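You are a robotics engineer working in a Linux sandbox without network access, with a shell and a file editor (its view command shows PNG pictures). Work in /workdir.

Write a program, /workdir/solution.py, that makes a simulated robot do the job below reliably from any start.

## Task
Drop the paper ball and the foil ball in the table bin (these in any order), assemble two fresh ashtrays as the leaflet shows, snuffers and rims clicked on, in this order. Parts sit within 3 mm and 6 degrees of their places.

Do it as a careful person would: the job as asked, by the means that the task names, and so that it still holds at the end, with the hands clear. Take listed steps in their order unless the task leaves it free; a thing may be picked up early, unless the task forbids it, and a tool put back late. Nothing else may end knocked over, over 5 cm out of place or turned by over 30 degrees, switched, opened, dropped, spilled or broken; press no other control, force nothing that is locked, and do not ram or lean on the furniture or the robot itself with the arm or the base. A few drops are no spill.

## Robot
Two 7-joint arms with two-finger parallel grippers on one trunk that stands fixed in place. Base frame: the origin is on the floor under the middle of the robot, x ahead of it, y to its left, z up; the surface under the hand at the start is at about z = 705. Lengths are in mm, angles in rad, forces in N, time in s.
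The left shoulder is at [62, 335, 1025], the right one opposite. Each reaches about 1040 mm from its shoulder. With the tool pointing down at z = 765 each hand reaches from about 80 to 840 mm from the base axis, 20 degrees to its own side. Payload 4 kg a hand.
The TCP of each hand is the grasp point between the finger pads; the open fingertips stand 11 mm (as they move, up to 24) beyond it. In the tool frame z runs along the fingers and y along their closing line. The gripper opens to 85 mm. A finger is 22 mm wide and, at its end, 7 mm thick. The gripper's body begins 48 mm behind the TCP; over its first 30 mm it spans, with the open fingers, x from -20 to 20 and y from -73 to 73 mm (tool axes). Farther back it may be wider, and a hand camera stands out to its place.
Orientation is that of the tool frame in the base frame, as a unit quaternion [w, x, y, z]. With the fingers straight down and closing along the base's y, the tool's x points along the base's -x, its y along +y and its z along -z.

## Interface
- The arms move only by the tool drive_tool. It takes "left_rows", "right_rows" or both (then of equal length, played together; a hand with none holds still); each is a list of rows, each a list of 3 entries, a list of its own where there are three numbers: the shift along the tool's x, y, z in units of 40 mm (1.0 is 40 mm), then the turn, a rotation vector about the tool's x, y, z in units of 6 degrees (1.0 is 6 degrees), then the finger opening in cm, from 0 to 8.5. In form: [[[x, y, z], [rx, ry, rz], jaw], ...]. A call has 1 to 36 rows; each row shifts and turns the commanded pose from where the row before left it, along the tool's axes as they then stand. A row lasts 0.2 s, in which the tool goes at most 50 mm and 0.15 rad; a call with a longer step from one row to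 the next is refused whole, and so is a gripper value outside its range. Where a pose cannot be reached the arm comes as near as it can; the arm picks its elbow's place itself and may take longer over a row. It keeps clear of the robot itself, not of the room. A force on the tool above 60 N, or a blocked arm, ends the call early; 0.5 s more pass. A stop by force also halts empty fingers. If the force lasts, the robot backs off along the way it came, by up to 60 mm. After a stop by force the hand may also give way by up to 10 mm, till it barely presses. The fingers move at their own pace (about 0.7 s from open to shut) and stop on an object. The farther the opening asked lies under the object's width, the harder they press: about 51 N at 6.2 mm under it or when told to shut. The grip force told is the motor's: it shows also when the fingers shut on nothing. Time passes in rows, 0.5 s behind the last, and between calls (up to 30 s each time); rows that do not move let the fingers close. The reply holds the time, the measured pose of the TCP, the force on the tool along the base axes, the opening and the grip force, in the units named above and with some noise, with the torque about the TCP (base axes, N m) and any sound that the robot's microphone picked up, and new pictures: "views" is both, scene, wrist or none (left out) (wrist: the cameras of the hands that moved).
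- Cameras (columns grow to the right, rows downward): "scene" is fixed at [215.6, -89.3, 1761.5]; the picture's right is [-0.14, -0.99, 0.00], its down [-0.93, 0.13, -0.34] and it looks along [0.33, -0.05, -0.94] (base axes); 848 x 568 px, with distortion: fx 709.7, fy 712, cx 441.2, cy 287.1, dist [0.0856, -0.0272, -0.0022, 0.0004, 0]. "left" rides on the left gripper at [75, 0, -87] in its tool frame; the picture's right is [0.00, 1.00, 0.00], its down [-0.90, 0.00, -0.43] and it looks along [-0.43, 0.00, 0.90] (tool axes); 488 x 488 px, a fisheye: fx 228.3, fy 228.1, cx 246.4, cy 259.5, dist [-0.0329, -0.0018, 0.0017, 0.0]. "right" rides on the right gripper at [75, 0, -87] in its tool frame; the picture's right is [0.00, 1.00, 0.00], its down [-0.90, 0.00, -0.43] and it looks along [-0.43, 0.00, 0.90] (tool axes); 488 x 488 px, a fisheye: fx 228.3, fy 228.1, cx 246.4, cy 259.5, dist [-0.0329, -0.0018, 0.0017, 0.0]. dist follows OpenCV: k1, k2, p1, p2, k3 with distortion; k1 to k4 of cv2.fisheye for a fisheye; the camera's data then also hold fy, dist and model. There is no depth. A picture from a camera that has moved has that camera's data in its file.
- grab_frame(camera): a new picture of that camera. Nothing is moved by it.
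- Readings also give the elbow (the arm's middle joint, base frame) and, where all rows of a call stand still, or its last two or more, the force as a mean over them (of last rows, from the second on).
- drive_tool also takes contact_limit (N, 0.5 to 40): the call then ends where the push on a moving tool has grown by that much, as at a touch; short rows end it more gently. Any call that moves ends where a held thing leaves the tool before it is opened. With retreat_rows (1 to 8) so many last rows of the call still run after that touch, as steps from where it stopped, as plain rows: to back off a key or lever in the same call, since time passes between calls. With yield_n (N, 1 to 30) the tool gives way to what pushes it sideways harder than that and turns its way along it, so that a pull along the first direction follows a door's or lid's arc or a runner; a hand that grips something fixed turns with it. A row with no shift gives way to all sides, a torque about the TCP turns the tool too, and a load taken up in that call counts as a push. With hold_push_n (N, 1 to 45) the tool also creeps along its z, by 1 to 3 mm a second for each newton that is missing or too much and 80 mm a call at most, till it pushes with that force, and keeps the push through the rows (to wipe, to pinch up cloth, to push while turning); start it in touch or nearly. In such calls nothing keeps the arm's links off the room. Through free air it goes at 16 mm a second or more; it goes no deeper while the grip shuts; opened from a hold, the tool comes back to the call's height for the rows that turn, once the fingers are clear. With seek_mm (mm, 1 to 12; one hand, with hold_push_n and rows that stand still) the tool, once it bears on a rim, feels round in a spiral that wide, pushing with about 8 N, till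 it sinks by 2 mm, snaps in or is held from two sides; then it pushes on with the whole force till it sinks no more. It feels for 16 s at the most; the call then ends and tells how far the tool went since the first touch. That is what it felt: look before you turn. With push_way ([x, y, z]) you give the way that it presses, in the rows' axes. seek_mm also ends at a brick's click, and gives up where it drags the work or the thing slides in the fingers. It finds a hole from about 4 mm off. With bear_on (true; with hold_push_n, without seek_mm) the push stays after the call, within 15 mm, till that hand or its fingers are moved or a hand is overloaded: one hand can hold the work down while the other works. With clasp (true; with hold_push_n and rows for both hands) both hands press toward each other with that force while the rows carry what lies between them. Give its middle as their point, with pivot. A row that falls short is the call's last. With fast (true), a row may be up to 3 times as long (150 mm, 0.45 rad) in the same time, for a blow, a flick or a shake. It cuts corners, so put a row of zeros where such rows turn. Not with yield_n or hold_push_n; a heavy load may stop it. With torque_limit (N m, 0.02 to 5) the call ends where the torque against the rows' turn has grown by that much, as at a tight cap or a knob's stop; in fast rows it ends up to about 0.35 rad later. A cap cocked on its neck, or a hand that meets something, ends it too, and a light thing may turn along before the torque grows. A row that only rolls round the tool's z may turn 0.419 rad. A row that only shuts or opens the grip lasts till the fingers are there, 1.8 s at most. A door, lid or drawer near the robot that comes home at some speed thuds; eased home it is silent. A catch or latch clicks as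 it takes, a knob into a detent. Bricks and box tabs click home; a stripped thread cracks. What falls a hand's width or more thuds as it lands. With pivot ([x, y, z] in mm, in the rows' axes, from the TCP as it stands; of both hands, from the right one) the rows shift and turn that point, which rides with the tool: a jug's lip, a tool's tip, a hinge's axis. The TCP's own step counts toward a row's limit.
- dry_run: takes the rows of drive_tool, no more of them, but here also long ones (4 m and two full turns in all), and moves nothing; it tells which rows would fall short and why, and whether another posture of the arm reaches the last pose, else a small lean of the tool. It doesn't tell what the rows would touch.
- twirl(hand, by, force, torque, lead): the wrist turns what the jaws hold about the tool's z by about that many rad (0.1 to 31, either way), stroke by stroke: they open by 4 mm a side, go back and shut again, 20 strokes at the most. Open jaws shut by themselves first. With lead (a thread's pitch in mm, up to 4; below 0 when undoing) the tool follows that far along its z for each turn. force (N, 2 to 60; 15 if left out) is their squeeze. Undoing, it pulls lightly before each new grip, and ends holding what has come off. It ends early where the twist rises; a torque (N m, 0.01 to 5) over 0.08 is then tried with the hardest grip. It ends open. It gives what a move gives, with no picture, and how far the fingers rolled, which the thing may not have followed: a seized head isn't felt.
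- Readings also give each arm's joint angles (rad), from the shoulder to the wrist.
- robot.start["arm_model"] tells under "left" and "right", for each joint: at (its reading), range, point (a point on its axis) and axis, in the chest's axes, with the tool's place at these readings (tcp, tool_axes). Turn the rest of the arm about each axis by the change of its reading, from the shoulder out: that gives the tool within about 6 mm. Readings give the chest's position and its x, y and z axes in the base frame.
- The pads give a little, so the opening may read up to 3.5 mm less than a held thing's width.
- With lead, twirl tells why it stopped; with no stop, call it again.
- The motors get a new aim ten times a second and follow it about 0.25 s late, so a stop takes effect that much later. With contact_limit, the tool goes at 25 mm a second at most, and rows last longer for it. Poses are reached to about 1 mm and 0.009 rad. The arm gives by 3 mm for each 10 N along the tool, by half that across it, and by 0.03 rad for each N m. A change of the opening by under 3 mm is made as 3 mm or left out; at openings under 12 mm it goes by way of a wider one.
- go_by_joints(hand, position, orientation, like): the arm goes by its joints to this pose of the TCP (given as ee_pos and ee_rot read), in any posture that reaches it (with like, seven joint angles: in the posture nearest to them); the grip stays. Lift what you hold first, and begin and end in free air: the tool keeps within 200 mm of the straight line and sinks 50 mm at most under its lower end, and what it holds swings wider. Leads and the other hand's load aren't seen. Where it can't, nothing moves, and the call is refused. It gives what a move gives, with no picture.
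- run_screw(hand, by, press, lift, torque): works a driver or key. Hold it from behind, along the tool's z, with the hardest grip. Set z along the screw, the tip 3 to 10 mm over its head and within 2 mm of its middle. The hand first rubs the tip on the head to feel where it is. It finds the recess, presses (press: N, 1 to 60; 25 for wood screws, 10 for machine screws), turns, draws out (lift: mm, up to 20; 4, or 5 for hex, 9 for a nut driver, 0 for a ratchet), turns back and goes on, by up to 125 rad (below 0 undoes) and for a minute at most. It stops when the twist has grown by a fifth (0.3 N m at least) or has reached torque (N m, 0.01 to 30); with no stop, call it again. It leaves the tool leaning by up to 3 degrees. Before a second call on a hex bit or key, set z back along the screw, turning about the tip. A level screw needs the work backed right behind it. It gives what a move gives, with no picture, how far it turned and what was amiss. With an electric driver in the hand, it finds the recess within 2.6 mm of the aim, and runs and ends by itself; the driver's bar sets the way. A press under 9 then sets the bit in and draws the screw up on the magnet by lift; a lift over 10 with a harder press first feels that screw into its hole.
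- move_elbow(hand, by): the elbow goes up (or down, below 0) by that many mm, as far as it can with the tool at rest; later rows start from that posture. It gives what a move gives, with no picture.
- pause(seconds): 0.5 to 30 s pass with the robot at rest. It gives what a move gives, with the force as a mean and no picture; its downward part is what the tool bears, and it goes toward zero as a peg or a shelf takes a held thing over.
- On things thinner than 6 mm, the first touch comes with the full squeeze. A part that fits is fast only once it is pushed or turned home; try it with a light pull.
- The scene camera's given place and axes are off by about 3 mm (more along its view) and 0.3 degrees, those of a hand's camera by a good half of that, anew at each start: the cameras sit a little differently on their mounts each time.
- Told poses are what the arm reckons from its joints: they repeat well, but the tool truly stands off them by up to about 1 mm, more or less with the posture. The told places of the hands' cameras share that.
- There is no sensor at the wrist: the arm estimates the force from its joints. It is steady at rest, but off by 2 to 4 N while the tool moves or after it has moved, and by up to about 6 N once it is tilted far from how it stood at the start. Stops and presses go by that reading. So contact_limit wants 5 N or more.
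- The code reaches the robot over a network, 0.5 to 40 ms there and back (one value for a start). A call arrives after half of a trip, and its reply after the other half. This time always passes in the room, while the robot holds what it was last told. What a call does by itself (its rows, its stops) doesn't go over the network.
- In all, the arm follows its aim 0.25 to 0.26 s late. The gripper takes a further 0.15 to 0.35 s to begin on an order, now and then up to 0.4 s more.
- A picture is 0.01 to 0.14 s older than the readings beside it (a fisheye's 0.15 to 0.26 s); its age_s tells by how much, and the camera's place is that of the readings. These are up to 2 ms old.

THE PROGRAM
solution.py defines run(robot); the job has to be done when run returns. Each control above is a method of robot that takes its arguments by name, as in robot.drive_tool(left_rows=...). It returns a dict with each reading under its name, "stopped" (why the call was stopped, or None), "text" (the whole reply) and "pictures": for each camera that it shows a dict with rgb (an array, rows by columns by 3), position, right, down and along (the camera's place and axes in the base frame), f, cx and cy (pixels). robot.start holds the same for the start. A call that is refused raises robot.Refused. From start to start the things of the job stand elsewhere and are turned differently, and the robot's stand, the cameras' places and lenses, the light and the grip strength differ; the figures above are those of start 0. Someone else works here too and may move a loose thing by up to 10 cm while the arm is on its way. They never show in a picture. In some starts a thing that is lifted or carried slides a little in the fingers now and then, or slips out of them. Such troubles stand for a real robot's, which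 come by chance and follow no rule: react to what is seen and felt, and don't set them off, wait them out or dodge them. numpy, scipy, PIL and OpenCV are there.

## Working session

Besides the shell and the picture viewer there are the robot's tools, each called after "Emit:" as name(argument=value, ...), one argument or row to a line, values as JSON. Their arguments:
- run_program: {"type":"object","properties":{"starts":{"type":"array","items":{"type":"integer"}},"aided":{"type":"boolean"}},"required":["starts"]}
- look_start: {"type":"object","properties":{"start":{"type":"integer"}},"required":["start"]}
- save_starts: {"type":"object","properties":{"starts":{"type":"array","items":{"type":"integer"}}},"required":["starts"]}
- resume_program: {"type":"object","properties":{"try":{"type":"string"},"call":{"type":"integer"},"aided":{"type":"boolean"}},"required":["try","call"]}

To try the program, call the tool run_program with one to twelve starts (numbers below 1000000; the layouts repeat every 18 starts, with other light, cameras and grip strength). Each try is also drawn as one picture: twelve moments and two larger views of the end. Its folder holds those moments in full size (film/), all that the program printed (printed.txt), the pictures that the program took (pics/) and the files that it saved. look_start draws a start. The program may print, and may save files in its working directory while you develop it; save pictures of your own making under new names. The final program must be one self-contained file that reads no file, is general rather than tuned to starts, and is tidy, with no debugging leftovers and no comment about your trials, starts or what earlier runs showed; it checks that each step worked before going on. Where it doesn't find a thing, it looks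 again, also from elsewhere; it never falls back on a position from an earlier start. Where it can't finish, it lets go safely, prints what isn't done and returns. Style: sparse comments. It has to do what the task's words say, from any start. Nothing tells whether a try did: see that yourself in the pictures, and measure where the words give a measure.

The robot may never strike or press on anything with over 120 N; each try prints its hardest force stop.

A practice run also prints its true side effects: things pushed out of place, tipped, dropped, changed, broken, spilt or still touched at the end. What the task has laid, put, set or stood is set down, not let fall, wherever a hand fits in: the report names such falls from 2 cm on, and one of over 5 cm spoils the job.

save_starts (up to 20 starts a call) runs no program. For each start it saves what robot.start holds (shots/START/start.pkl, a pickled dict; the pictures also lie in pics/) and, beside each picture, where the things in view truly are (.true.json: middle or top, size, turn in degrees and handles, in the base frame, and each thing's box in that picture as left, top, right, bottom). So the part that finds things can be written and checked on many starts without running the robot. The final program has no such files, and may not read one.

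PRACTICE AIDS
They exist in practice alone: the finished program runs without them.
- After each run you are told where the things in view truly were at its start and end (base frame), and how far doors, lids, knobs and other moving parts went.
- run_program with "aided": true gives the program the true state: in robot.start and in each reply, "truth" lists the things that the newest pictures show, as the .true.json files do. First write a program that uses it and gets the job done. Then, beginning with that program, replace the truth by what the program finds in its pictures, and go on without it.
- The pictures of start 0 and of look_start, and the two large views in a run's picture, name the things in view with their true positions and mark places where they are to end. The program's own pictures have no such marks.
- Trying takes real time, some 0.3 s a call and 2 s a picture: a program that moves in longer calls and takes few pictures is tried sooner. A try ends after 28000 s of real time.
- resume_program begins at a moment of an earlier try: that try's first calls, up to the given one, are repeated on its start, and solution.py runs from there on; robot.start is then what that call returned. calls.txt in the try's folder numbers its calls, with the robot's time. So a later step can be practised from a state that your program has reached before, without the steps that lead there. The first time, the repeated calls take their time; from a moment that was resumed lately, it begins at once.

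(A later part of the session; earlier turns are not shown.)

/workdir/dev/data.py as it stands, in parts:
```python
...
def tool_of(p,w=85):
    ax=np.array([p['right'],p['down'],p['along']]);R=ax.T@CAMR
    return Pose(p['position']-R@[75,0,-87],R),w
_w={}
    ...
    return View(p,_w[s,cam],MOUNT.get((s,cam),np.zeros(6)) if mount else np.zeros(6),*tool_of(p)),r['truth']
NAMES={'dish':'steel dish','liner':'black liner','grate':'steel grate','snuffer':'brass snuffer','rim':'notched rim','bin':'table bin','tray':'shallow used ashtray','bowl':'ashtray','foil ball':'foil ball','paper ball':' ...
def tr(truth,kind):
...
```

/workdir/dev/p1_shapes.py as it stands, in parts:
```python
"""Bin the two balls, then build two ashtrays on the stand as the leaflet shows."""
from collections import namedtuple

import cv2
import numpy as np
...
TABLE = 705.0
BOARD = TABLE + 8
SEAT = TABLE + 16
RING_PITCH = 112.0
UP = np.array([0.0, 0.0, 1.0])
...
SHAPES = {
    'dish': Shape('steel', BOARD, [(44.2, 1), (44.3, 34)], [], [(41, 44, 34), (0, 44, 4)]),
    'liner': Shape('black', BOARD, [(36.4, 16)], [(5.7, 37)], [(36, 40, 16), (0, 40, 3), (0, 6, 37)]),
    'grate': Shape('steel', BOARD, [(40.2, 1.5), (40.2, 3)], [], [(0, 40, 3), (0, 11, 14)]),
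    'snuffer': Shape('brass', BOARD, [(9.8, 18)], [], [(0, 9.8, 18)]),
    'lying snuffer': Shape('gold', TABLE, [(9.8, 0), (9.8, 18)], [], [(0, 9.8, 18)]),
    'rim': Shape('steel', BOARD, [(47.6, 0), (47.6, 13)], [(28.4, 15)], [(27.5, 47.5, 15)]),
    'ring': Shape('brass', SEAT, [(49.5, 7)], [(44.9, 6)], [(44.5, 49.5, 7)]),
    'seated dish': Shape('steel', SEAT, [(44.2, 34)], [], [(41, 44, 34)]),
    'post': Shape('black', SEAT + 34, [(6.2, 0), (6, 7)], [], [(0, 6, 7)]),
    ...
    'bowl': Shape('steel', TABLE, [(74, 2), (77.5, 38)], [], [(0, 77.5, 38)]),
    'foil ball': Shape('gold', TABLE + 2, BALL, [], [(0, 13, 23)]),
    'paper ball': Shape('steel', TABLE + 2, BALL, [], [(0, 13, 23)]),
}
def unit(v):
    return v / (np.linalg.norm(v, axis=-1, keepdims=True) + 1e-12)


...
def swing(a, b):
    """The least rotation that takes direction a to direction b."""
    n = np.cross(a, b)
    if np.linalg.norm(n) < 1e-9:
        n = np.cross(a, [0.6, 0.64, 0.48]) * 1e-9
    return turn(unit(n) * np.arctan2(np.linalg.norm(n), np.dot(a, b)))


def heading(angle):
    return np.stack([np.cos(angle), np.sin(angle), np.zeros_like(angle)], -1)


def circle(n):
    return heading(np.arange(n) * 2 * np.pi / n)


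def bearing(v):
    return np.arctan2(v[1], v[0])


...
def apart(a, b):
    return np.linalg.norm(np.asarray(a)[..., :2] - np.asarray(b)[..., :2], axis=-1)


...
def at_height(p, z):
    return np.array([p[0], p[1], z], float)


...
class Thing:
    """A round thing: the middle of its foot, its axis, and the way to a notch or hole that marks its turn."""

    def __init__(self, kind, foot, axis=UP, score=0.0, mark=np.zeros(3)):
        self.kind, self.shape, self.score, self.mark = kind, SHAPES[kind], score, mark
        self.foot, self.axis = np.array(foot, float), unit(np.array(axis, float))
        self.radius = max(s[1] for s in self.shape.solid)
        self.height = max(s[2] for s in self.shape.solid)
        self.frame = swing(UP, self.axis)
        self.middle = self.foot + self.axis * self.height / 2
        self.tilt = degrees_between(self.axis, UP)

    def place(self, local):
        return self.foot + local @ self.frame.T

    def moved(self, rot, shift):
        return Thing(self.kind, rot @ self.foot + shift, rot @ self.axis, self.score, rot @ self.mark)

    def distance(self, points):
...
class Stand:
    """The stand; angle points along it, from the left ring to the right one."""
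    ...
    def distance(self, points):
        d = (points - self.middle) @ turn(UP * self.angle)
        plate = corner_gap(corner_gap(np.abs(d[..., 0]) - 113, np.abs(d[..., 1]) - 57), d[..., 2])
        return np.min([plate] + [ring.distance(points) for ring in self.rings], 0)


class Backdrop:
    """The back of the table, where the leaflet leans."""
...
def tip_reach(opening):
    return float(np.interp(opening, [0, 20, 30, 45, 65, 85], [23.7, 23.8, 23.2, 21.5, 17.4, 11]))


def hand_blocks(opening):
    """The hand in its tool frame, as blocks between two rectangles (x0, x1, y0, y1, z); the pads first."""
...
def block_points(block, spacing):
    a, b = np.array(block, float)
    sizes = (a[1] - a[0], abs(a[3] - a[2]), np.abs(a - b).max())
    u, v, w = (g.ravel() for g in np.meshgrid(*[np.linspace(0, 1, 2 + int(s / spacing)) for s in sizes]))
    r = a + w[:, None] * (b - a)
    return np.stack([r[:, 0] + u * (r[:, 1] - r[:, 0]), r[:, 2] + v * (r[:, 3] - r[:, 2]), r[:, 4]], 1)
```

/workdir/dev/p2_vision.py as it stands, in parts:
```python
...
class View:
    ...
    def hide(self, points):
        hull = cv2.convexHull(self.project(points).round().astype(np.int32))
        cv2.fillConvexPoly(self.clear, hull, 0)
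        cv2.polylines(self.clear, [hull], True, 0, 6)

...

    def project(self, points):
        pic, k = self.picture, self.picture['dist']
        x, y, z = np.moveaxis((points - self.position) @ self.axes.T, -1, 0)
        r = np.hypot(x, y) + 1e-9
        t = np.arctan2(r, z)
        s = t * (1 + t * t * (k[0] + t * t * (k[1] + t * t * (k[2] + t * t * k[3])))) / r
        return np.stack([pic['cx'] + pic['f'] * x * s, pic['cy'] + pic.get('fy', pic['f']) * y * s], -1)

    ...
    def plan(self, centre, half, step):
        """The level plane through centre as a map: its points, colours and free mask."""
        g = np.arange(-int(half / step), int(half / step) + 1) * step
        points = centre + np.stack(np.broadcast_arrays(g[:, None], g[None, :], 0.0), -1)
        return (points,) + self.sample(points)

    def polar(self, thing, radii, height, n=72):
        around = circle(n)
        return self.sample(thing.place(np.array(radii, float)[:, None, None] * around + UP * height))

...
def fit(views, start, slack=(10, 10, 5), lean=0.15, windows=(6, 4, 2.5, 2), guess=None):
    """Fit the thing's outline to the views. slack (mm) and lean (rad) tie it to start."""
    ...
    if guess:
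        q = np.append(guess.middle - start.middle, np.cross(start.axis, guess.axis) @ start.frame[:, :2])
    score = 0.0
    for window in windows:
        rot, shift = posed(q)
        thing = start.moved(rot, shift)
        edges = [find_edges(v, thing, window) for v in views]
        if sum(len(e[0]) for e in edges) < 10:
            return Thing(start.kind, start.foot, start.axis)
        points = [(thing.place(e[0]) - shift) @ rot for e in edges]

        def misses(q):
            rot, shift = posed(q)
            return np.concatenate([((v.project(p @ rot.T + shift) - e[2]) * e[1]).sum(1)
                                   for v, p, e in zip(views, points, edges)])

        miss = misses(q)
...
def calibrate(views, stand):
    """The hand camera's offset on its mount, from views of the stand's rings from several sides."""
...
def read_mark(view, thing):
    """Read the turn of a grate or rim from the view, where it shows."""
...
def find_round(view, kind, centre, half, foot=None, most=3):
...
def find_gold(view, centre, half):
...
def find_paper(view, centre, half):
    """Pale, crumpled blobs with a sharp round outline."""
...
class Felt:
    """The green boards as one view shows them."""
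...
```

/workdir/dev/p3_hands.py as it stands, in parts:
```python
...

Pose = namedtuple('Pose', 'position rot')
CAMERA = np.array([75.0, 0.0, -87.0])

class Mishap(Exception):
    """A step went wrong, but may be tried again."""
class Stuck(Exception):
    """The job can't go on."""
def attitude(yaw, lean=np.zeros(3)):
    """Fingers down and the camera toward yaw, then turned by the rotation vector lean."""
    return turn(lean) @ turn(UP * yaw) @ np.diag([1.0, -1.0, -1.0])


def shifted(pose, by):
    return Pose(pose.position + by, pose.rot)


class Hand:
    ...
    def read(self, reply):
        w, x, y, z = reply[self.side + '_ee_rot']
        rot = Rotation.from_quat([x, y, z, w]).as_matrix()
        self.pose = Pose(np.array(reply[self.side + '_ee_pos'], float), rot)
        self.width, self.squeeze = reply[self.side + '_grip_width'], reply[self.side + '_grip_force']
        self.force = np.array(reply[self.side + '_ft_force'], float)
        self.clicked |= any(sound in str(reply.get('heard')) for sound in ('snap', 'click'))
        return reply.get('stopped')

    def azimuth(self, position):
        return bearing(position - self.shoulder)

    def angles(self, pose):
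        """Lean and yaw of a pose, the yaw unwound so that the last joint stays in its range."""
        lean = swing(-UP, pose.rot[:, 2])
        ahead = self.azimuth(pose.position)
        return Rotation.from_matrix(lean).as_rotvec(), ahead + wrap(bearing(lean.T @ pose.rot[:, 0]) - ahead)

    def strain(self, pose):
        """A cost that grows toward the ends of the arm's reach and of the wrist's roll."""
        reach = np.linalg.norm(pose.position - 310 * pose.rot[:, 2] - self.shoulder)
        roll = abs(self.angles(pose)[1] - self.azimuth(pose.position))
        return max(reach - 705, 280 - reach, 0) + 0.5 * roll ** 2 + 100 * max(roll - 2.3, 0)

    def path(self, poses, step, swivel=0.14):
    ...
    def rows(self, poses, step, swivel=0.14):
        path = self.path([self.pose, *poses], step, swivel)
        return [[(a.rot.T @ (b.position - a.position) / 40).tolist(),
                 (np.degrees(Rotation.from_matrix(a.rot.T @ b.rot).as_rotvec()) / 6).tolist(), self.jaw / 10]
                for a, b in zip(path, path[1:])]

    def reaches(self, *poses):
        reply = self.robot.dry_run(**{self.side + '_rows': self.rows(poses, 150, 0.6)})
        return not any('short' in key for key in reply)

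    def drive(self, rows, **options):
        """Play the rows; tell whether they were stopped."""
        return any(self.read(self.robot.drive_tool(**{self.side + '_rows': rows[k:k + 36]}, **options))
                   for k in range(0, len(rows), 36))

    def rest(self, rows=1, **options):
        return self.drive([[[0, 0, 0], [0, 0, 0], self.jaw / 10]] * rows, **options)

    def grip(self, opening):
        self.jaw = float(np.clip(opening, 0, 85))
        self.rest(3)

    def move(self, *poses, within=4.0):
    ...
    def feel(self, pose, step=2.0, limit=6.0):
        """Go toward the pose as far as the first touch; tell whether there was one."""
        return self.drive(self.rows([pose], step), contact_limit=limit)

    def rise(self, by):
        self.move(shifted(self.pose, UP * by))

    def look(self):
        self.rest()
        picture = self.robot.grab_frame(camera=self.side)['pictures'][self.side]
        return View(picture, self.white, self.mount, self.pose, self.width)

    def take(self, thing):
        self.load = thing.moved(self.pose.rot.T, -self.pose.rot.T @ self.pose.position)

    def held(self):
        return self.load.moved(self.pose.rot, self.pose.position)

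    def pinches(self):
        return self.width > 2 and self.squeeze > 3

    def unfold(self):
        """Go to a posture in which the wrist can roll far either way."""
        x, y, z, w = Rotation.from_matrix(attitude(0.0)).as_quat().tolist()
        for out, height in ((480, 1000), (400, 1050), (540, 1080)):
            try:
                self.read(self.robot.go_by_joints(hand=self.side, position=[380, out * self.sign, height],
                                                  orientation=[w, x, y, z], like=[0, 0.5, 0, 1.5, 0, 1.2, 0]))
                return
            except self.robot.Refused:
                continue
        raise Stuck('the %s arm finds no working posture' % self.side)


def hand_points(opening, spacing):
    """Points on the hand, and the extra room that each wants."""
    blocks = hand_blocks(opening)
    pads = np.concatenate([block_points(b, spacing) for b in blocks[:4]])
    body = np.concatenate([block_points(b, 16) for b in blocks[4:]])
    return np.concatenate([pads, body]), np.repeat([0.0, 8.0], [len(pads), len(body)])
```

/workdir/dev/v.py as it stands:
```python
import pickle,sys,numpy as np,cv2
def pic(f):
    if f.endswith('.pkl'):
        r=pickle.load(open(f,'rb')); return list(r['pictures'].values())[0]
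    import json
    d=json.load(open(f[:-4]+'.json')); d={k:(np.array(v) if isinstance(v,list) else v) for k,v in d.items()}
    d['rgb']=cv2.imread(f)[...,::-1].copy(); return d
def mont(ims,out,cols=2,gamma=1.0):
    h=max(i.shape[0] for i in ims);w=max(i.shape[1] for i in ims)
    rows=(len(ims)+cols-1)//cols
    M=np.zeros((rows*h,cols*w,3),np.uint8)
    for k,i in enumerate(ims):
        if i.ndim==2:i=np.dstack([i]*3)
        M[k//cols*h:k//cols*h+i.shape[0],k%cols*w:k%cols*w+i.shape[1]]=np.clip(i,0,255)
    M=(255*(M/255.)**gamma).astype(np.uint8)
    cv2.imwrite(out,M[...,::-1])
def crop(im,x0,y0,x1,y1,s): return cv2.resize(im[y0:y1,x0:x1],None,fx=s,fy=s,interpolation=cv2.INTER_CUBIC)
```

```bash
cd /workdir/dev; python3 - <<'E'
s=open('p1_shapes.py').read()
s=s.replace("r[:, 2] + v * (r[:, 3] - r[:, 2]), r[:, 4]], 1)","r[:, 2] + v * (r[:, 3] - r[:, 2]), -r[:, 4]], 1)")
s=s.replace("from collections import namedtuple\n","from collections import namedtuple\nfrom copy import copy\n")
open('p1_shapes.py','w').write(s)
s=open('p2_vision.py').read()
s=s.replace("    def project(self, points):",'''    def from_hand(self, pose):
        view = copy(self)
        view.position, view.axes = (self.position - pose.position) @ pose.rot, self.axes @ pose.rot
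        return view

    def project(self, points):''')
s=s.replace("return Thing(start.kind, start.foot, start.axis)","return Thing(start.kind, start.foot, start.axis, 0.0, start.mark)")
open('p2_vision.py','w').write(s)
s=open('data.py').read()
s=s.replace("R@[75,0,-87],R),w","R@[75,0,-87],R*FLIP),w")
open('data.py','w').write(s)
s=open('p3_hands.py').read()
s=s.replace("""Pose = namedtuple('Pose', 'position rot')
CAMERA = np.array([75.0, 0.0, -87.0])""","""# The hand frame is the tool frame flipped: x toward the camera, y the closing line, z toward the wrist.
Pose = namedtuple('Pose', 'position rot')
FLIP = np.array([1.0, -1.0, -1.0])
CAMERA = np.array([75.0, 0.0, 87.0])""")
s=s.replace(" @ np.diag([1.0, -1.0, -1.0])","")
s=s.replace("Rotation.from_quat([x, y, z, w]).as_matrix()","Rotation.from_quat([x, y, z, w]).as_matrix() * FLIP")
s=s.replace("swing(-UP, pose.rot[:, 2])","swing(UP, pose.rot[:, 2])").replace("pose.position - 310 *","pose.position + 310 *")
s=s.replace("""        return [[(a.rot.T @ (b.position - a.position) / 40).tolist(),
                 (np.degrees(Rotation.from_matrix(a.rot.T @ b.rot).as_rotvec()) / 6).tolist(), self.jaw / 10]
                for a, b in zip(path, path[1:])]""","""        return [[(FLIP * (a.rot.T @ (b.position - a.position)) / 40).tolist(),
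                 (FLIP * np.degrees(Rotation.from_matrix(a.rot.T @ b.rot).as_rotvec()) / 6).tolist(),
                 self.jaw / 10] for a, b in zip(path, path[1:])]""")
s=s.replace("        x, y, z, w = Rotation.from_matrix(attitude(0.0)).as_quat().tolist()\n","").replace("orientation=[w, x, y, z]","orientation=[0, 1, 0, 0]")
s=s[:s.index("\n\ndef hand_points")]
s=s.replace("    def pinches(self):",'''    def bulk(self, opening, spacing, loaded):
        """Points on the hand (and on its load), and the extra room that each wants."""
        blocks = hand_blocks(opening)
        near = [block_points(b, spacing) for b in blocks[:4]]
        if loaded and self.load:
            near += [self.load.place(circle(24) * self.load.radius * k + UP * z)
                     for k in (0.3, 0.65, 1) for z in (0, self.load.height)]
        near, body = np.concatenate(near), np.concatenate([block_points(b, 16) for b in blocks[4:]])
        return np.concatenate([near, body]), np.repeat([0.0, 8.0], [len(near), len(body)])

    def pinches(self):''')
open('p3_hands.py','w').write(s)
E
cat > p4_table.py <<'E'
# ---------------------------------------------------------------- the table

# offset: of the fingers from the axis; tips: their height over the foot; opening, squeeze, width: of the
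# jaws before, asked and holding; entry, rest: the foot's height as it meets the work and as it sits.
Part = namedtuple('Part', 'offset tips opening squeeze width entry rest period')
PARTS = {
    'dish': Part(41.8, 18, 24, 0, 4.1, SEAT + 7, SEAT, None),
    'liner': Part(0, 20, 30, 0, 11.9, SEAT + 34, SEAT + 4, None),
    'grate': Part(0, 4.5, 40, 12, 20.7, SEAT + 41, SEAT + 20, np.pi),
    'snuffer': Part(0, 4, 40, 10, 18.6, SEAT + 41, SEAT + 35.3, None),
    'rim': Part(36.8, 6, 30, 10, 20.4, SEAT + 52, SEAT + 29, 2 * np.pi / 3),
}
BALLS = ('foil ball', 'paper ball')
GOLDEN = ('foil ball', 'snuffer', 'lying snuffer')
YAWS = np.radians(np.arange(0, 360, 10))


def cheapest(options, more):
    """The best of (cost, item) options, counting the further cost more(item) only where it can matter."""
    best = (np.inf, None)
    for cost, item in sorted(options, key=lambda option: option[0]):
        if cost >= best[0]:
            break
        best = min(best, (cost + more(item), item), key=lambda option: option[0])
    return best


def clash(a, b):
    """Whether two findings can't both be true."""
    small, big = sorted((a, b), key=lambda t: t.radius)
    if small.radius < 20 < big.radius and big.kind not in ('bin', 'bowl'):
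        if big.kind == 'tray' or small.kind in GOLDEN:
            return False
    return apart(a.middle, b.middle) < 0.8 * (a.radius + b.radius)


class Table:
    """What has been seen on the table, and how a hand gets about over it."""

    def __init__(self):
        self.things = []
        self.stand = self.felt = self.backdrop = None
        self.built = {'left': [], 'right': []}

    def seat(self, side, z=SEAT):
        return at_height(self.stand.rings[side == 'right'].foot, z)

    def stacks(self):
        return [Thing(kind, self.seat(side, PARTS[kind].rest)) for side in self.built for kind in self.built[side]]

    def obstacles(self, skip=None):
        return [o for o in [self.stand, self.felt, self.backdrop] + self.things + self.stacks()
                if o and o is not skip]

    def support(self, thing):
        """The height of what lies under a small thing."""
        column = at_height(thing.middle, 0) + UP * np.arange(SEAT + 42, TABLE, -1.0)[:, None]
        gaps = np.min([o.distance(column) for o in self.obstacles(thing) if o is not self.backdrop], 0)
        return column[gaps < 0.1, 2].max(initial=TABLE)

    def crowding(self, poses, bulk, room, skip=None):
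        points = np.concatenate([pose.position + bulk[0] @ pose.rot.T for pose in poses])
        wanted = room + np.tile(bulk[1], len(poses))
        total = 0.0
        for o in self.obstacles(skip):
            near = slice(None)
            if isinstance(o, Thing):
                if min(apart(o.middle, pose.position) for pose in poses) > 300:
                    continue
                near = points[:, 2] < o.middle[2] + o.height + 40
            total += (wanted[near] - o.distance(points[near])).max(initial=0)
        return total

    def choose(self, hand, options, bulk, room, skip=None):
        """The cost and the pose of the best of (cost, pose) options."""
        def effort(pose):
            return hand.strain(pose) + 0.3 * abs(hand.angles(pose)[1] - yaw)

        def hindrance(pose):
            cost = 3 * self.crowding([pose, shifted(pose, 25 * UP)], bulk, room, skip)
            if cost < 20 and pose.rot[2, 2] < 0.9 and not hand.reaches(shifted(pose, 60 * UP), pose):
                cost += 200
            return cost

        yaw = hand.angles(hand.pose)[1]
        return cheapest([(cost + effort(pose), pose) for cost, pose in options], hindrance)

    def travel(self, hand, goal, within=4.0):
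        """Go up, across and down to the goal, no higher than needed."""
        def hindrance(way):
            return self.crowding(hand.path(way, 30, 0.3), bulk, 10)

        bulk = hand.bulk(max(hand.jaw, hand.width), 12, True)
        ends = hand.pose, goal
        low = TABLE + 42 - min((bulk[0] @ pose.rot[2]).min() for pose in ends)
        ways = [(0.02 * z, [shifted(pose, UP * max(low + z - pose.position[2], 0)) for pose in ends])
                for z in range(0, 130, 12)]
        hand.move(*cheapest(ways, hindrance)[1], goal, within=within)

    def look_down(self, hand, point, height, rots=None):
        """A view from above the point, from that height over the table if there is room."""
        options = [(cost + 0.06 * lift, Pose(at_height(point, TABLE + height + lift) - rot @ CAMERA, rot))
                   for cost, rot in rots or attitudes(hand, point) for lift in (0, 10, 20, 35, 50, 70, 95)]
        self.travel(hand, self.choose(hand, options, hand.bulk(max(hand.jaw, hand.width), 12, True), 10)[1])
        return hand.look()

    def remember(self, thing):
        rivals = [t for t in self.things if clash(t, thing)]
        if any(clash(t, thing) for t in self.stacks()):
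            return
        if all(t.kind == thing.kind or t.radius < 20 or thing.radius > 20 and t.score < thing.score for t in rivals):
            self.things = [t for t in self.things if t not in rivals] + [thing]

    def forget(self, thing):
        self.things = [t for t in self.things if t is not thing]

    def note(self, view):
        """Remember all that the view shows."""
        centre, half = at_height(view.position, TABLE + 14), 0.8 * (view.position[2] - TABLE)
        self.felt = Felt(view)
        for kind in ('bin', 'bowl', 'tray', 'dish', 'liner', 'grate', 'rim'):
            for thing in find_round(view, kind, centre, half):
                if apart(thing.middle, centre) < half + thing.radius / 2:
                    self.remember(thing)
        for thing in find_paper(view, centre, half)[::-1] + find_gold(view, centre, half):
            if apart(thing.middle, centre) < half:
                self.remember(thing)

    def best(self, hand, kinds):
        def merit(t):
            if t.kind == 'paper ball':
                return t.score - 0.2 + 0.5 * any(o.kind == 'tray' and apart(o.foot, t.foot) < 52 for o in self.things)
            if t.kind in ('foil ball', 'bin'):
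                return t.score
            return t.score * (hand.sign * (t.foot[1] - self.stand.middle[1]) > -110)

        return max((t for t in self.things if t.kind in kinds and merit(t) > 0.5), key=merit, default=None)

    def locate(self, hand, kinds, height=185):
        """Find a thing of these kinds; give it with a close view from above."""
        spots = [self.stand.middle + [x, y * hand.sign, 0] for x in (-90, 30, 150) for y in (-90, 70, 230, 390)]
        doubtful = [t for t in self.things if kinds[0] in GOLDEN and t.kind in GOLDEN and t.kind not in kinds
                    and apart(t.foot, hand.shoulder) < 800]
        for _ in range(30):
            guess = self.best(hand, kinds)
            if guess:
                view = self.look_down(hand, guess.middle, height)
                self.forget(guess)
                self.note(view)
                thing = self.best(hand, kinds)
                if thing and apart(thing.middle, guess.middle) < 15:
                    return thing, view
            elif spots:
                spots.sort(key=lambda spot: apart(spot, hand.pose.position + hand.pose.rot @ CAMERA))
                self.note(self.look_down(hand, spots.pop(0), 250))
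            elif doubtful:
                self.note(self.look_down(hand, doubtful.pop().middle, 170))
        raise Stuck('the %s was not found' % kinds[0])

    def landmark(self, side):
        built = self.built[side]
        return ('rim', SEAT + 28) if 'rim' in built else ('seated dish' if built else 'ring', SEAT)

    def see_stand(self, view):
        """Find the stand by its rings, or by what sits in them."""
        half = 0.9 * (view.position[2] - TABLE)
        left, right = (find_round(view, kind, view.position, half, z) for kind, z in map(self.landmark, self.built))
        along = heading(self.stand.angle if self.stand else -np.pi / 2)
        pairs = [Stand((a.foot + b.foot) / 2, bearing(b.foot - a.foot), a.score + b.score) for a in left
                 for b in right if abs(apart(a.foot, b.foot) - RING_PITCH) < 5 and (b.foot - a.foot) @ along > 0]
        if pairs:
            self.stand = max(pairs, key=lambda stand: stand.score)
        return bool(pairs)

    def find_stand(self, hand):
        centre = self.stand.middle if self.stand else np.array([480.0, 0, SEAT])
        for x, y in ((0, 0), (0, 90), (-80, 0), (80, 0), (0, -90), (-60, 180), (60, -160)):
            if self.see_stand(self.look_down(hand, centre + [x, y * hand.sign, 0], 260)):
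                return
        raise Stuck('the stand was not found')

    def tune_camera(self, hand):
        for _ in range(3):
            ahead = hand.azimuth(self.stand.middle)
            views = []
            for yaw, height in ((ahead - 2.0, 175), (ahead, 215), (ahead + 2.0, 175)):
                views.append(self.look_down(hand, self.stand.middle + 40 * heading(yaw), height, [(0, attitude(yaw))]))
            mount, stand = calibrate(views, self.stand)
            if stand.score > 0.8 and np.abs(mount[:3]).max() < 8:
                hand.mount, self.stand = mount, stand
                return
            self.find_stand(hand)

    def survey(self, hand, x, y):
        self.note(self.look_down(hand, self.stand.middle + [x, y, 0], 290))

    def park(self, hand):
        y = self.stand.middle[1] if self.stand else 0
        self.travel(hand, Pose(np.array([400, y + 400 * hand.sign, 900.0]), attitude(0.0)))


def attitudes(hand, point):
    """(cost, rotation) of a hand that points down, or leans so as to reach farther."""
    across = np.cross(heading(hand.azimuth(point)), UP)
    return [(8 * lean, attitude(yaw, across * lean)) for yaw in YAWS for lean in (0, 0.15, 0.3, 0.44)]
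E
cat > p5_job.py <<'E'
# ---------------------------------------------------------------- the job

def ball_grips(hand, ball):
    floor = ball.foot[2]
    pads = np.concatenate([block_points(b, 50) for b in hand_blocks(30)[:2]])
    for cost, rot in attitudes(hand, ball.middle):
        for aside in (0, -3, 3, -6, 6):
            position = ball.middle + rot @ [aside, 0, 15]
            short = max(floor + 2.5 - (position + pads @ rot.T)[:, 2].min(), 0)
            yield cost + 0.08 * aside ** 2 + 0.25 * short ** 2, Pose(position + rot[:, 2] * short / rot[2, 2], rot)


def part_grips(thing):
    part = PARTS[thing.kind]
    for yaw in YAWS:
        rot = thing.frame @ attitude(yaw)
        for offset in {part.offset, -part.offset}:
            yield 0, Pose(thing.foot + rot @ [0, offset, part.tips + tip_reach(part.width)], rot)


def upright_poses(load, foot, yaws):
    """The poses in which the hand stands its load on foot."""
    rots = [attitude(yaw) @ swing(load.axis, UP) for yaw in yaws]
    return [Pose(foot - rot @ load.foot, rot) for rot in rots]


class Job:
    def __init__(self, robot):
        self.left, self.right = self.hands = Hand(robot, 'left'), Hand(robot, 'right')
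        self.table = Table()

    def prepare(self):
        table = self.table
        for hand in self.hands:
            hand.unfold()
        table.find_stand(self.right)
        table.survey(self.right, 130, -90)
        back = [t.foot[0] + t.radius for t in table.things if t.kind in ('bin', 'tray') and t.score > 0.6]
        table.backdrop = Backdrop(max(back + [table.stand.middle[0] + 215]) + 70)
        for hand in (self.right, self.left):
            table.tune_camera(hand)
            table.survey(hand, 0, 290 * hand.sign)
            table.park(hand)

    def release(self, hand):
        self.table.things.append(hand.held())
        self.table.things[-1].score = 2.0
        hand.load = None
        hand.grip(hand.width + 8)
        hand.rise(35)

    def recover(self, hand):
        """After a mishap: note a load that is gone, and get the fingers clear."""
        hand.rest(3)
        if hand.load and not hand.pinches():
            lost = hand.held()
            self.table.things.append(Thing(lost.kind, at_height(lost.foot, TABLE), score=2.0))
            hand.load = None
        if not hand.load and hand.pinches():
            hand.grip(hand.width + 8)
        hand.drive(hand.rows([shifted(hand.pose, UP * np.clip(850 - hand.pose.position[2], 1, 45))], 15))

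    def persist(self, hand, step, *arguments):
        """Repeat a step until it finds its work done."""
        trouble = 'the result was not right'
        for _ in range(12):
            try:
                if step(hand, *arguments):
                    return
            except Mishap as mishap:
                trouble = mishap
                self.recover(hand)
        raise Stuck(trouble)

    # The balls

    def see_ball(self, view, ball):
        find = find_paper if ball.kind == 'paper ball' else find_gold
        return any(apart(t.middle, ball.middle) < 7 for t in find(view, ball.middle, 30))

    def pick_ball(self, hand, kind):
        table = self.table
        hand.jaw = 85.0
        ball, _ = table.locate(hand, [kind])
        table.forget(ball)
        ball = Thing(kind, at_height(ball.foot, table.support(ball)), score=ball.score)
        table.things.append(ball)
        options = list(ball_grips(hand, ball))
        plans = [(table.choose(hand, options, hand.bulk(opening, 4, False), 3, ball), opening) for opening in (46, 36)]
        (_, pose), opening = min(plans, key=lambda plan: plan[0][0] - 0.1 * plan[1])
        table.travel(hand, shifted(pose, 55 * UP), 1.0)
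        if not self.see_ball(hand.look(), ball):
            ball.score -= 0.2
            raise Mishap('the %s is not where it was seen' % kind)
        hand.grip(opening)
        if hand.feel(pose, 4):
            if hand.pose.position[2] > pose.position[2] + 5:
                raise Mishap('the fingers do not get round the %s' % kind)
            hand.rise(2.5)
        for opening in np.arange(29.5, 12, -3.1):
            hand.grip(opening)
            if hand.squeeze > 9:
                break
        else:
            raise Mishap('the %s was missed' % kind)
        table.forget(ball)
        hand.take(ball)
        hand.rise(35)

    def bin_ball(self, hand, kind):
        table = self.table
        if not hand.load:
            self.pick_ball(hand, kind)
        tub, _ = table.locate(hand, ['bin'], 240)
        options = [(cost, Pose(tub.foot + 88 * UP - rot @ hand.load.middle, rot))
                   for cost, rot in attitudes(hand, tub.foot)]
        _, pose = table.choose(hand, options, hand.bulk(40, 12, False), 6)
        table.travel(hand, shifted(pose, 40 * UP))
        seen = fit([hand.look()], tub, (10, 10, 1), 0.005)
        if seen.score < 0.5 or apart(seen.foot, tub.foot) > 8:
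            raise Mishap('the bin is not where it was seen')
        if hand.feel(pose, 5, 8) or not hand.pinches():
            raise Mishap('the %s did not get into the bin' % kind)
        hand.load = None
        hand.grip(42)
        hand.rise(45)
        hand.jaw = 85.0
        self.in_bin(table.look_down(hand, tub.foot, 225), tub, kind)
        return True

    def in_bin(self, view, tub, kind):
        return True

    # The parts

    def measure(self, views, thing):
        """The pose of a loose part from a view from above and a slanting one."""
        if thing.kind == 'snuffer':
            return fit(views, thing, (6, 6, 0.1), 0.002, (5, 3, 2))
        free = fit(views, thing, (10, 10, 5), 0.15)
        floor = min((TABLE, BOARD, SEAT, PARTS[thing.kind].rest), key=lambda z: abs(z - free.foot[2]))
        level = fit(views, Thing(thing.kind, free.middle - UP * free.height / 2), (10, 10, 3), 0.0002, (3, 2))
        if free.tilt < 2.5 or free.tilt < 6 and level.score > free.score - 0.05:
            free = Thing(thing.kind, level.foot, score=level.score)
            if abs(level.foot[2] - floor) < 2.5:
                free = Thing(thing.kind, at_height(level.foot, floor), score=level.score)
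        return read_mark(views[0], free)

    def pick_part(self, hand, thing, above):
        table, part = self.table, PARTS[thing.kind]
        bulk = hand.bulk(part.opening, 6, False)
        _, pose = table.choose(hand, part_grips(thing), bulk, 4, thing)
        table.travel(hand, shifted(pose, (thing.height + 25) * UP))
        slanting = hand.look()
        table.forget(thing)
        thing = self.measure([above, slanting], thing)
        table.things.append(thing)
        if fit([slanting], thing, (1, 1, 1), 0.01, (2,)).score < 0.4:
            raise Mishap('the %s is not where it was seen' % thing.kind)
        _, pose = table.choose(hand, part_grips(thing), bulk, 4, thing)
        hand.jaw = part.opening
        table.travel(hand, shifted(pose, (thing.height - part.tips + 12) * thing.axis), 0.6)
        if hand.feel(pose, 4):
            if np.linalg.norm(hand.pose.position - pose.position) > 4:
                raise Mishap('the fingers do not get round the %s' % thing.kind)
            hand.rise(2.5)
        hand.grip(part.squeeze)
        if abs(hand.width - part.width) > 2.5:
            raise Mishap('the %s was missed' % thing.kind)
        table.forget(thing)
        hand.take(thing)
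        x, y, z = hand.load.foot
        hand.load = Thing(thing.kind, [x, np.sign(y) * part.offset, z], mark=hand.load.mark)
        hand.rise(25)

    def see_load(self, hand, view):
        """Measure how the part sits in the fingers."""
        view = view.from_hand(hand.pose)
        seen = fit([view], hand.load, (3, 0.1, 1), (0.002, 0.03))
        if seen.score > 0.35:
            hand.load = read_mark(view, seen)

    def see_seat(self, hand, view):
        """Measure the middle of the work that the hand's load goes on."""
        table = self.table
        kind, z = table.landmark(hand.side)
        table.see_stand(view)
        seen = fit([view], Thing(kind, table.seat(hand.side, z)), (10, 10, 1), 0.002)
        if seen.score < 0.45 or apart(seen.foot, view.position) > 30:
            table.find_stand(hand)
            raise Mishap('the stand is not where it was seen')
        if hand.load.kind == 'snuffer':
            post = fit([view], Thing('post', at_height(seen.foot, SHAPES['post'].foot)), (3, 3, 0.1), 0.002, (3, 2))
            if post.score > 0.6 and apart(post.foot, seen.foot) < 2.5:
                return post.foot
        return seen.foot

    def seat_poses(self, hand, seat, yaws):
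        part = PARTS[hand.load.kind]
        if part.period:
            mark = bearing(swing(hand.load.axis, UP) @ hand.load.mark)
            yaws = self.table.stand.angle - mark + np.arange(0, 6, part.period)
        return upright_poses(hand.load, at_height(seat, part.rest), yaws)

    def place_part(self, hand):
        table, kind = self.table, hand.load.kind
        part, seat = PARTS[kind], table.seat(hand.side)
        inward = unit(table.stand.middle - seat)
        options = [(1 - pose.rot[:, 0] @ inward, pose) for pose in self.seat_poses(hand, seat, YAWS)]
        _, pose = table.choose(hand, options, hand.bulk(part.width + 8, 6, False), 4)
        height = part.entry + 8 - TABLE + (CAMERA - hand.load.foot)[2]
        view = table.look_down(hand, seat - 10 * pose.rot[:, 0], height, [(0, pose.rot)])
        if not hand.pinches():
            raise Mishap('the %s slipped out' % kind)
        self.see_load(hand, view)
        load = hand.held()
        view.hide(load.place(np.concatenate([circle(24) * load.radius + UP * z for z in (0, load.height)])))
        seat = self.see_seat(hand, view)
        poses = self.seat_poses(hand, seat, [hand.angles(pose)[1]])
        pose = max(poses, key=lambda p: p.rot[:, 0] @ pose.rot[:, 0])
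        table.travel(hand, shifted(pose, (part.entry - part.rest + 6) * UP), 0.3)
        touched = hand.feel(shifted(pose, -8 * UP))
        if touched and hand.pinches() and hand.held().foot[2] > part.rest + 2.5:
            hand.rest(2, hold_push_n=8, seek_mm=3, push_way=(-FLIP * hand.pose.rot[2]).tolist())
        if not touched or not hand.pinches() or hand.held().foot[2] > part.rest + 2.5:
            raise Mishap('the %s does not go into its place' % kind)
        self.release(hand)

    def seated(self, hand, thing):
        """Look whether the part sits in its place."""
        view = self.table.look_down(hand, thing.foot, 195)
        return read_mark(view, fit([view], thing, (5, 5, 1), 0.002, (4, 2.5, 2)))

    def press(self, hand, thing):
        """Press the snuffer or the rim home with the fingertips; tell whether it clicked."""
        hand.jaw = 62.0 if thing.kind == 'rim' else 0.0
        top = at_height(thing.foot, PARTS[thing.kind].rest + thing.height + tip_reach(hand.jaw))
        options = [(0, Pose(top + 8 * UP, attitude(yaw))) for yaw in YAWS]
        _, pose = self.table.choose(hand, options, hand.bulk(hand.jaw, 8, False), 4, thing)
        self.table.travel(hand, pose, 0.5)
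        hand.feel(shifted(pose, -16 * UP))
        for push in (12, 20, 28, 36, 45):
            if not hand.clicked:
                hand.rest(4, hold_push_n=push)
        hand.rise(30)
        return hand.clicked

    def fit_part(self, hand, kind):
        table = self.table
        if not hand.load:
            hand.jaw = 85.0
            thing, view = table.locate(hand, [kind, 'lying ' + kind])
            if kind == 'snuffer':
                table.forget(thing)
                lift = table.support(thing) + (9 if thing.kind == kind else 9.8) - thing.middle[2]
                thing = thing.moved(np.eye(3), lift * UP)
                table.things.append(thing)
            if thing.kind != kind:
                self.stand_up(hand, thing)
                return False
            self.pick_part(hand, thing, view)
        hand.clicked = False
        self.place_part(hand)
        thing = table.things[-1]
        self.seated(hand, thing)
        if kind in ('snuffer', 'rim') and not self.press(hand, thing):
            raise Mishap('the %s did not click' % kind)
        table.forget(thing)
        table.built[hand.side].append(kind)
        table.park(hand)
        return True

    # A snuffer on its side

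    def top_end(self, hand, snuffer):
        """The snuffer with its axis toward the end that has the narrow bore."""
        across = bearing(snuffer.axis) + np.pi / 2
        rots = [(0, attitude(across)), (0, attitude(across + np.pi))]
        ends = []
        for axis in (snuffer.axis, -snuffer.axis):
            view = self.table.look_down(hand, snuffer.middle + 115 * axis, 135, rots)
            ends.append((view, Thing(snuffer.kind, snuffer.middle - 9 * axis, axis)))
        views = [view for view, _ in ends]
        _, snuffer = max(ends, key=lambda end: narrow_bore(*end))
        return fit(views, snuffer, (3, 3, 0.1), 0.05, (4, 2.5, 2))

    def stand_up(self, hand, snuffer):
        table = self.table
        seen = self.top_end(hand, snuffer)
        axis = unit(at_height(seen.axis, 0))
        table.forget(snuffer)
        snuffer = Thing(snuffer.kind, snuffer.middle - 9 * axis, axis, 1.0)
        table.things.append(snuffer)
        bulk = hand.bulk(34, 5, False)
        across = np.cross(UP, axis)
        options = []
        for cost, lean, half_turn in ((0, 35, 0), (0, 55, 1), (25, 0, 0), (25, 0, 1)):
            rot = attitude(bearing(axis) + half_turn * np.pi, across * np.radians(lean))
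            s, c = np.sin(np.radians(lean)), np.cos(np.radians(lean))
            tips = snuffer.middle + (11 * s - 8.3) * UP + (11 * c - 7.5) * axis * (lean > 0)
            options.append((cost, Pose(tips + tip_reach(19) * rot[:, 2], rot)))
        _, pose = table.choose(hand, options, bulk, 2, snuffer)
        hand.jaw = 34.0
        table.travel(hand, shifted(pose, 35 * UP), 0.6)
        hand.look()
        if hand.feel(pose, 4, 7):
            if np.linalg.norm(hand.pose.position - pose.position) > 4:
                raise Mishap('the fingers do not get round the snuffer')
            hand.rise(1.5)
        hand.grip(10)
        if abs(hand.width - PARTS['snuffer'].width) > 2.5:
            raise Mishap('the snuffer was missed')
        table.forget(snuffer)
        hand.take(snuffer)
        hand.rise(35)
        felt = table.felt
        spots = felt.points[::8, ::8][felt.inside[::8, ::8] > min(40, 0.7 * felt.inside.max())]
        if pose.rot[2, 2] < 0.95:
            options = [(0, p) for spot in spots for p in upright_poses(hand.load, spot, YAWS[::3])]
        else:
            options = [(0, Pose(spot + 9.8 * UP - rot @ hand.load.middle, rot)) for spot in spots
                       for rot in (attitude(hand.azimuth(spot) + k * np.pi / 2) for k in (1, -1))]
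        _, pose = table.choose(hand, options, bulk, 1)
        table.travel(hand, shifted(pose, 15 * UP), 1.0)
        hand.look()
        hand.feel(shifted(pose, -6 * UP), 1.5)
        self.release(hand)


def narrow_bore(view, snuffer):
    """Above zero where the end that faces the view has the narrow bore of the snuffer's top."""
    snuffer = fit([view], snuffer, (3, 3, 1), 0.05, (4, 2.5, 2))
    light = np.log(view.polar(snuffer, np.arange(3, 9.1, 0.5), 18, 48)[0].mean(-1) + 0.1)
    edges = np.abs(np.diff(light, axis=0)).mean(1)
    return np.log(edges[1:5].mean() / edges[7:11].mean())


def run(robot):
    job = Job(robot)
    steps = [('the %s in the bin' % kind, job.right, job.bin_ball, kind) for kind in BALLS]
    steps += [('the %s %s' % (hand.side, kind), hand, job.fit_part, kind)
              for kind in PARTS for hand in (job.right, job.left)]
    try:
        job.prepare()
        while steps:
            job.persist(*steps[0][1:])
            steps.pop(0)
    except (Stuck, Mishap, robot.Refused) as trouble:
        print('Stopped, as %s. Not done: %s.' % (trouble, ', '.join(step[0] for step in steps)))
E
cat > shim.py <<'E'


# ================= development shim
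import pickle as _pk, sys as _sys, time as _time, traceback as _tb
np.set_printoptions(precision=1, suppress=True, linewidth=200)
_N={'dish':'steel dish','liner':'black liner','grate':'steel grate','snuffer':'brass snuffer','lying snuffer':'brass snuffer','rim':'notched rim','bin':'table bin','tray':'shallow used ashtray','foil ball':'foil ball','paper ball':'paper ball','seated dish':'steel dish'}
class _S: truth=[];t=0;n=0;calls=0;log=None;short=[];job=None
def _p(*a):
    _S.log.write('%6.1f c%d '%(_S.t,_S.calls)+' '.join(str(x) for x in a)+'\n');_S.log.flush()
def _err(t):
    c=[q for q in _S.truth if q['name']==_N.get(t.kind)]
    s='%s %s tilt %.1f sc %.2f'%(t.kind,t.middle,t.tilt,t.score)
    if np.any(t.mark): s+=' yaw %.1f'%np.degrees(bearing(t.mark))
    if not c: return s
    q=min(c,key=lambda q:apart(q['centre'],t.middle))
    return s+' ERR %s true tilt %s yaw %s'%(t.middle-q['centre'],q['tilt'],q['yaw'])
class _Robot:
    def __init__(s,r): s.r=r;s.start=r.start;s.Refused=r.Refused
    def __getattr__(s,n):
        def f(**k):
            _S.calls+=1
            r=getattr(s.r,n)(**k)
            if 'time' in r:_S.t=r['time']
            if 'truth' in r and n=='grab_frame':_S.truth=r['truth']
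            if r.get('stopped') and 'changed by' not in r['stopped']:_p('STOP',r['stopped']);_S.short.append('%.0f STOP %s'%(_S.t,r['stopped'][25:85]))
            if r.get('heard'):
                _p('HEARD',r['heard'],{a:b for a,b in k.items() if 'rows' not in a});_S.short.append('%.0f %s%s'%(_S.t,r['heard'],k.get('hold_push_n','')))
            if 'seek_mm' in k:_p('SEEK',r['text'][-300:].replace('\n',' | '));_S.short.append('%.0f seek'%_S.t)
            if n=='dry_run':_p('DRY',[a for a in r if 'short' in a],r['text'][:160].replace('\n',' | '))
            return r
        return f
def _wrap(cls,name,after):
    old=getattr(cls,name)
    def f(self,*a,**k):
        r=old(self,*a,**k);after(self,r,*a);return r
    setattr(cls,name,f)
def _look(h,v):
    f=_sys._getframe(2);tags=[]
    while f and f.f_code.co_name not in('persist','run'):
        if f.f_code.co_name not in('f','look_down'):tags.append(f.f_code.co_name)
        f=f.f_back
    T=_S.job.table;d=lambda t:t and (t.kind,t.foot,t.axis,t.score,t.mark)
    _S.n+=1
    _pk.dump(dict(picture={k:x for k,x in v.picture.items() if k!='rgb'},png=cv2.imencode('.png',v.picture['rgb'])[1],white=h.white,mount=h.mount,pose=tuple(h.pose),width=h.width,side=h.side,truth=_S.truth,load=d(h.load),things=[d(t) for t in T.things],stand=T.stand and (T.stand.middle,T.stand.angle),built={k:list(x) for k,x in T.built.items()},tags=tags,t=_S.t),open('v%03d_%s.pkl'%(_S.n,tags[0]),'wb'))
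    _p(' look',_S.n,tags[0],h.side,v.position,'yaw %.0f'%np.degrees(h.angles(h.pose)[1]))
_wrap(Hand,'look',_look)
_wrap(Hand,'feel',lambda h,r,p,*a:_p(' feel',r,h.pose.position,'left',h.pose.position-p.position,'F',h.force,h.load and 'foot %.1f'%h.held().foot[2]))
_wrap(Hand,'grip',lambda h,r,o:_p(' grip %.1f'%o,h.width,h.squeeze,'F',h.force))
_wrap(Table,'locate',lambda T,r,*a:_p('located',_err(r[0])))
_wrap(Table,'choose',lambda T,r,h,*a:r[0]>6 and _p(' choose',_sys._getframe(2).f_code.co_name,'cost %.1f'%r[0],r[1].position,np.degrees(np.hstack(h.angles(r[1])))))
_wrap(Table,'tune_camera',lambda T,r,h:_p('mount',h.side,h.mount[:3],np.degrees(h.mount[3:]),T.stand.middle,np.degrees(T.stand.angle),T.stand.score))
_wrap(Job,'prepare',lambda J,r:[_p(' known',_err(t)) for t in J.table.things])
_wrap(Job,'measure',lambda J,r,*a:_p('measured',_err(r)))
_wrap(Job,'see_load',lambda J,r,h,*a:_p('load',h.load.foot,np.degrees(h.load.axis[:2]),_err(h.held())))
_wrap(Job,'see_seat',lambda J,r,h,*a:_p('seat',r,r-J.table.seat(h.side),'angle %.1f'%np.degrees(J.table.stand.angle)))
_wrap(Job,'seated',lambda J,r,*a:_p('seated',r and _err(r)))
_wrap(Job,'persist',lambda J,r,h,s,k:_p('DONE',h.side,k,'cpu %.0f'%_time.process_time(),'\n'))
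def _mi(s,*a): _p('MISHAP',*a);_S.short.append('%.0f MISHAP %s'%(_S.t,a[0]));Exception.__init__(s,*a)
Mishap.__init__=_mi
def _ji(J,r,*a):_S.job=J
_wrap(Job,'__init__',_ji)
_run=run
def run(robot):
    _S.log=open('log.txt','w')
    try:_run(_Robot(robot))
    except Exception:_p(_tb.format_exc());print(_tb.format_exc()[-600:])
    print('; '.join(_S.short)[-900:])
E
cat > build.sh <<'E'
#!/bin/bash
cd /workdir/dev
python3 - "$@" <<'P'
import glob,sys
s='\n\n\n'.join(open(f).read().strip('\n') for f in sorted(glob.glob('p[0-9]_*.py')))+'\n'
if 'final' not in sys.argv: s+=open('shim.py').read()
for f in sys.argv[1:]:
    if f.endswith('.py'): s+='\n'+open(f).read()
compile(s,'s','exec');open('../solution.py','w').write(s);print(len(s.splitlines()),'lines')
P
E
chmod +x build.sh; ./build.sh; python3 -m pyflakes ../solution.py; df -h /workdir | tail -1; grep -n "force on the tool" ../runs/00[2-5]*/printed.txt | cut -c1-100,200-400 | head -3; head -c 1500 ../runs/005_start0/calls.txt
```

```text
1337 lines
/dev/vda        252G  2.0G   80G   3% /
../runs/003_start0/printed.txt:8:touch 85 t 45.0 p [ 449.7 -599.6  716. ] dp [-0.3  0.4  6. ] dR [ 0 hand): the force on the tool changed by as much as was asked; the commanded pose now lies on the row's line, as far along as the tool got {'stopped in row 16 (right hand)': "the force on the tool chan
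../runs/003_start0/printed.txt:10:touch 65 t 49.3 p [ 450.2 -599.8  722.4] dp [ 0.2  0.2 12.4] dR [-ht hand): the force on the tool changed by as much as was asked; the commanded pose now lies on the row's line, as far along as the tool got {'stopped in row 11 (right hand)': "the force on the tool ch
../runs/003_start0/printed.txt:12:touch 45 t 53.2 p [ 449.6 -600.1  726.5] dp [-0.4 -0.1 16.5] dR [-and): the force on the tool changed by as much as was asked; the commanded pose now lies on the row's line, as far along as the tool got {'stopped in row 9 (right hand)': "the force on the tool changed
1 7.3 s go_by_joints
2 15.5 s go_by_joints
3 18.4 s drive_tool
4 19.5 s drive_tool
5 20.5 s drive_tool
6 20.5 s grab_frame
7 21.8 s drive_tool
8 22.6 s drive_tool
9 24.1 s drive_tool
10 25.6 s drive_tool
11 25.6 s grab_frame
12 27.1 s drive_tool
13 28.5 s drive_tool
14 29.2 s drive_tool
15 29.2 s grab_frame
16 32.9 s drive_tool
17 33.0 s grab_frame
18 34.5 s drive_tool
19 36.5 s drive_tool
20 38.0 s drive_tool
21 39.1 s drive_tool
22 39.1 s grab_frame
23 40.5 s drive_tool
24 41.4 s drive_tool
25 42.3 s drive_tool
26 42.4 s grab_frame
27 43.7 s drive_tool
28 44.4 s drive_tool
29 46.4 s drive_tool
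30 47.9 s drive_tool
31 47.9 s grab_frame
32 49.4 s drive_tool
33 50.5 s drive_tool
34 51.2 s drive_tool
35 51.3 s grab_frame
36 56.1 s drive_tool
37 56.1 s grab_frame
38 57.7 s drive_tool
39 59.6 s drive_tool
40 61.1 s drive_tool
41 62.8 s drive_tool
42 62.8 s grab_frame
43 64.7 s drive_tool
44 65.8 s drive_tool
45 66.8 s drive_tool
46 66.8 s grab_frame
47 68.3 s drive_tool
48 69.0 s drive_tool
49 70.8 s drive_tool
50 72.3 s drive_tool
51 72.3 s grab_frame
52 74.2 s drive_tool
53 75.4 s drive_tool
54 76.1 s drive_tool
55 76.1 s grab_frame
56 79.8 s drive_tool
57 79.9 s grab_frame
58 81.4 s drive_tool
59 83.4 s drive_tool
60 84.9 s drive_tool
61 86.5 s drive_tool
62 86.5 s grab_frame
63 88.3 s drive_tool
64 89.4 s drive_tool
65 90.3 s drive_tool
66 90.4 s grab_frame
67 91.7 s drive_tool
68 92.4 s drive_tool
69 94.2 s drive_tool
70 95.7 s drive_tool
71 95.7 s grab_frame
72 97.5 s drive
python3.13: No module named pyflakes
```

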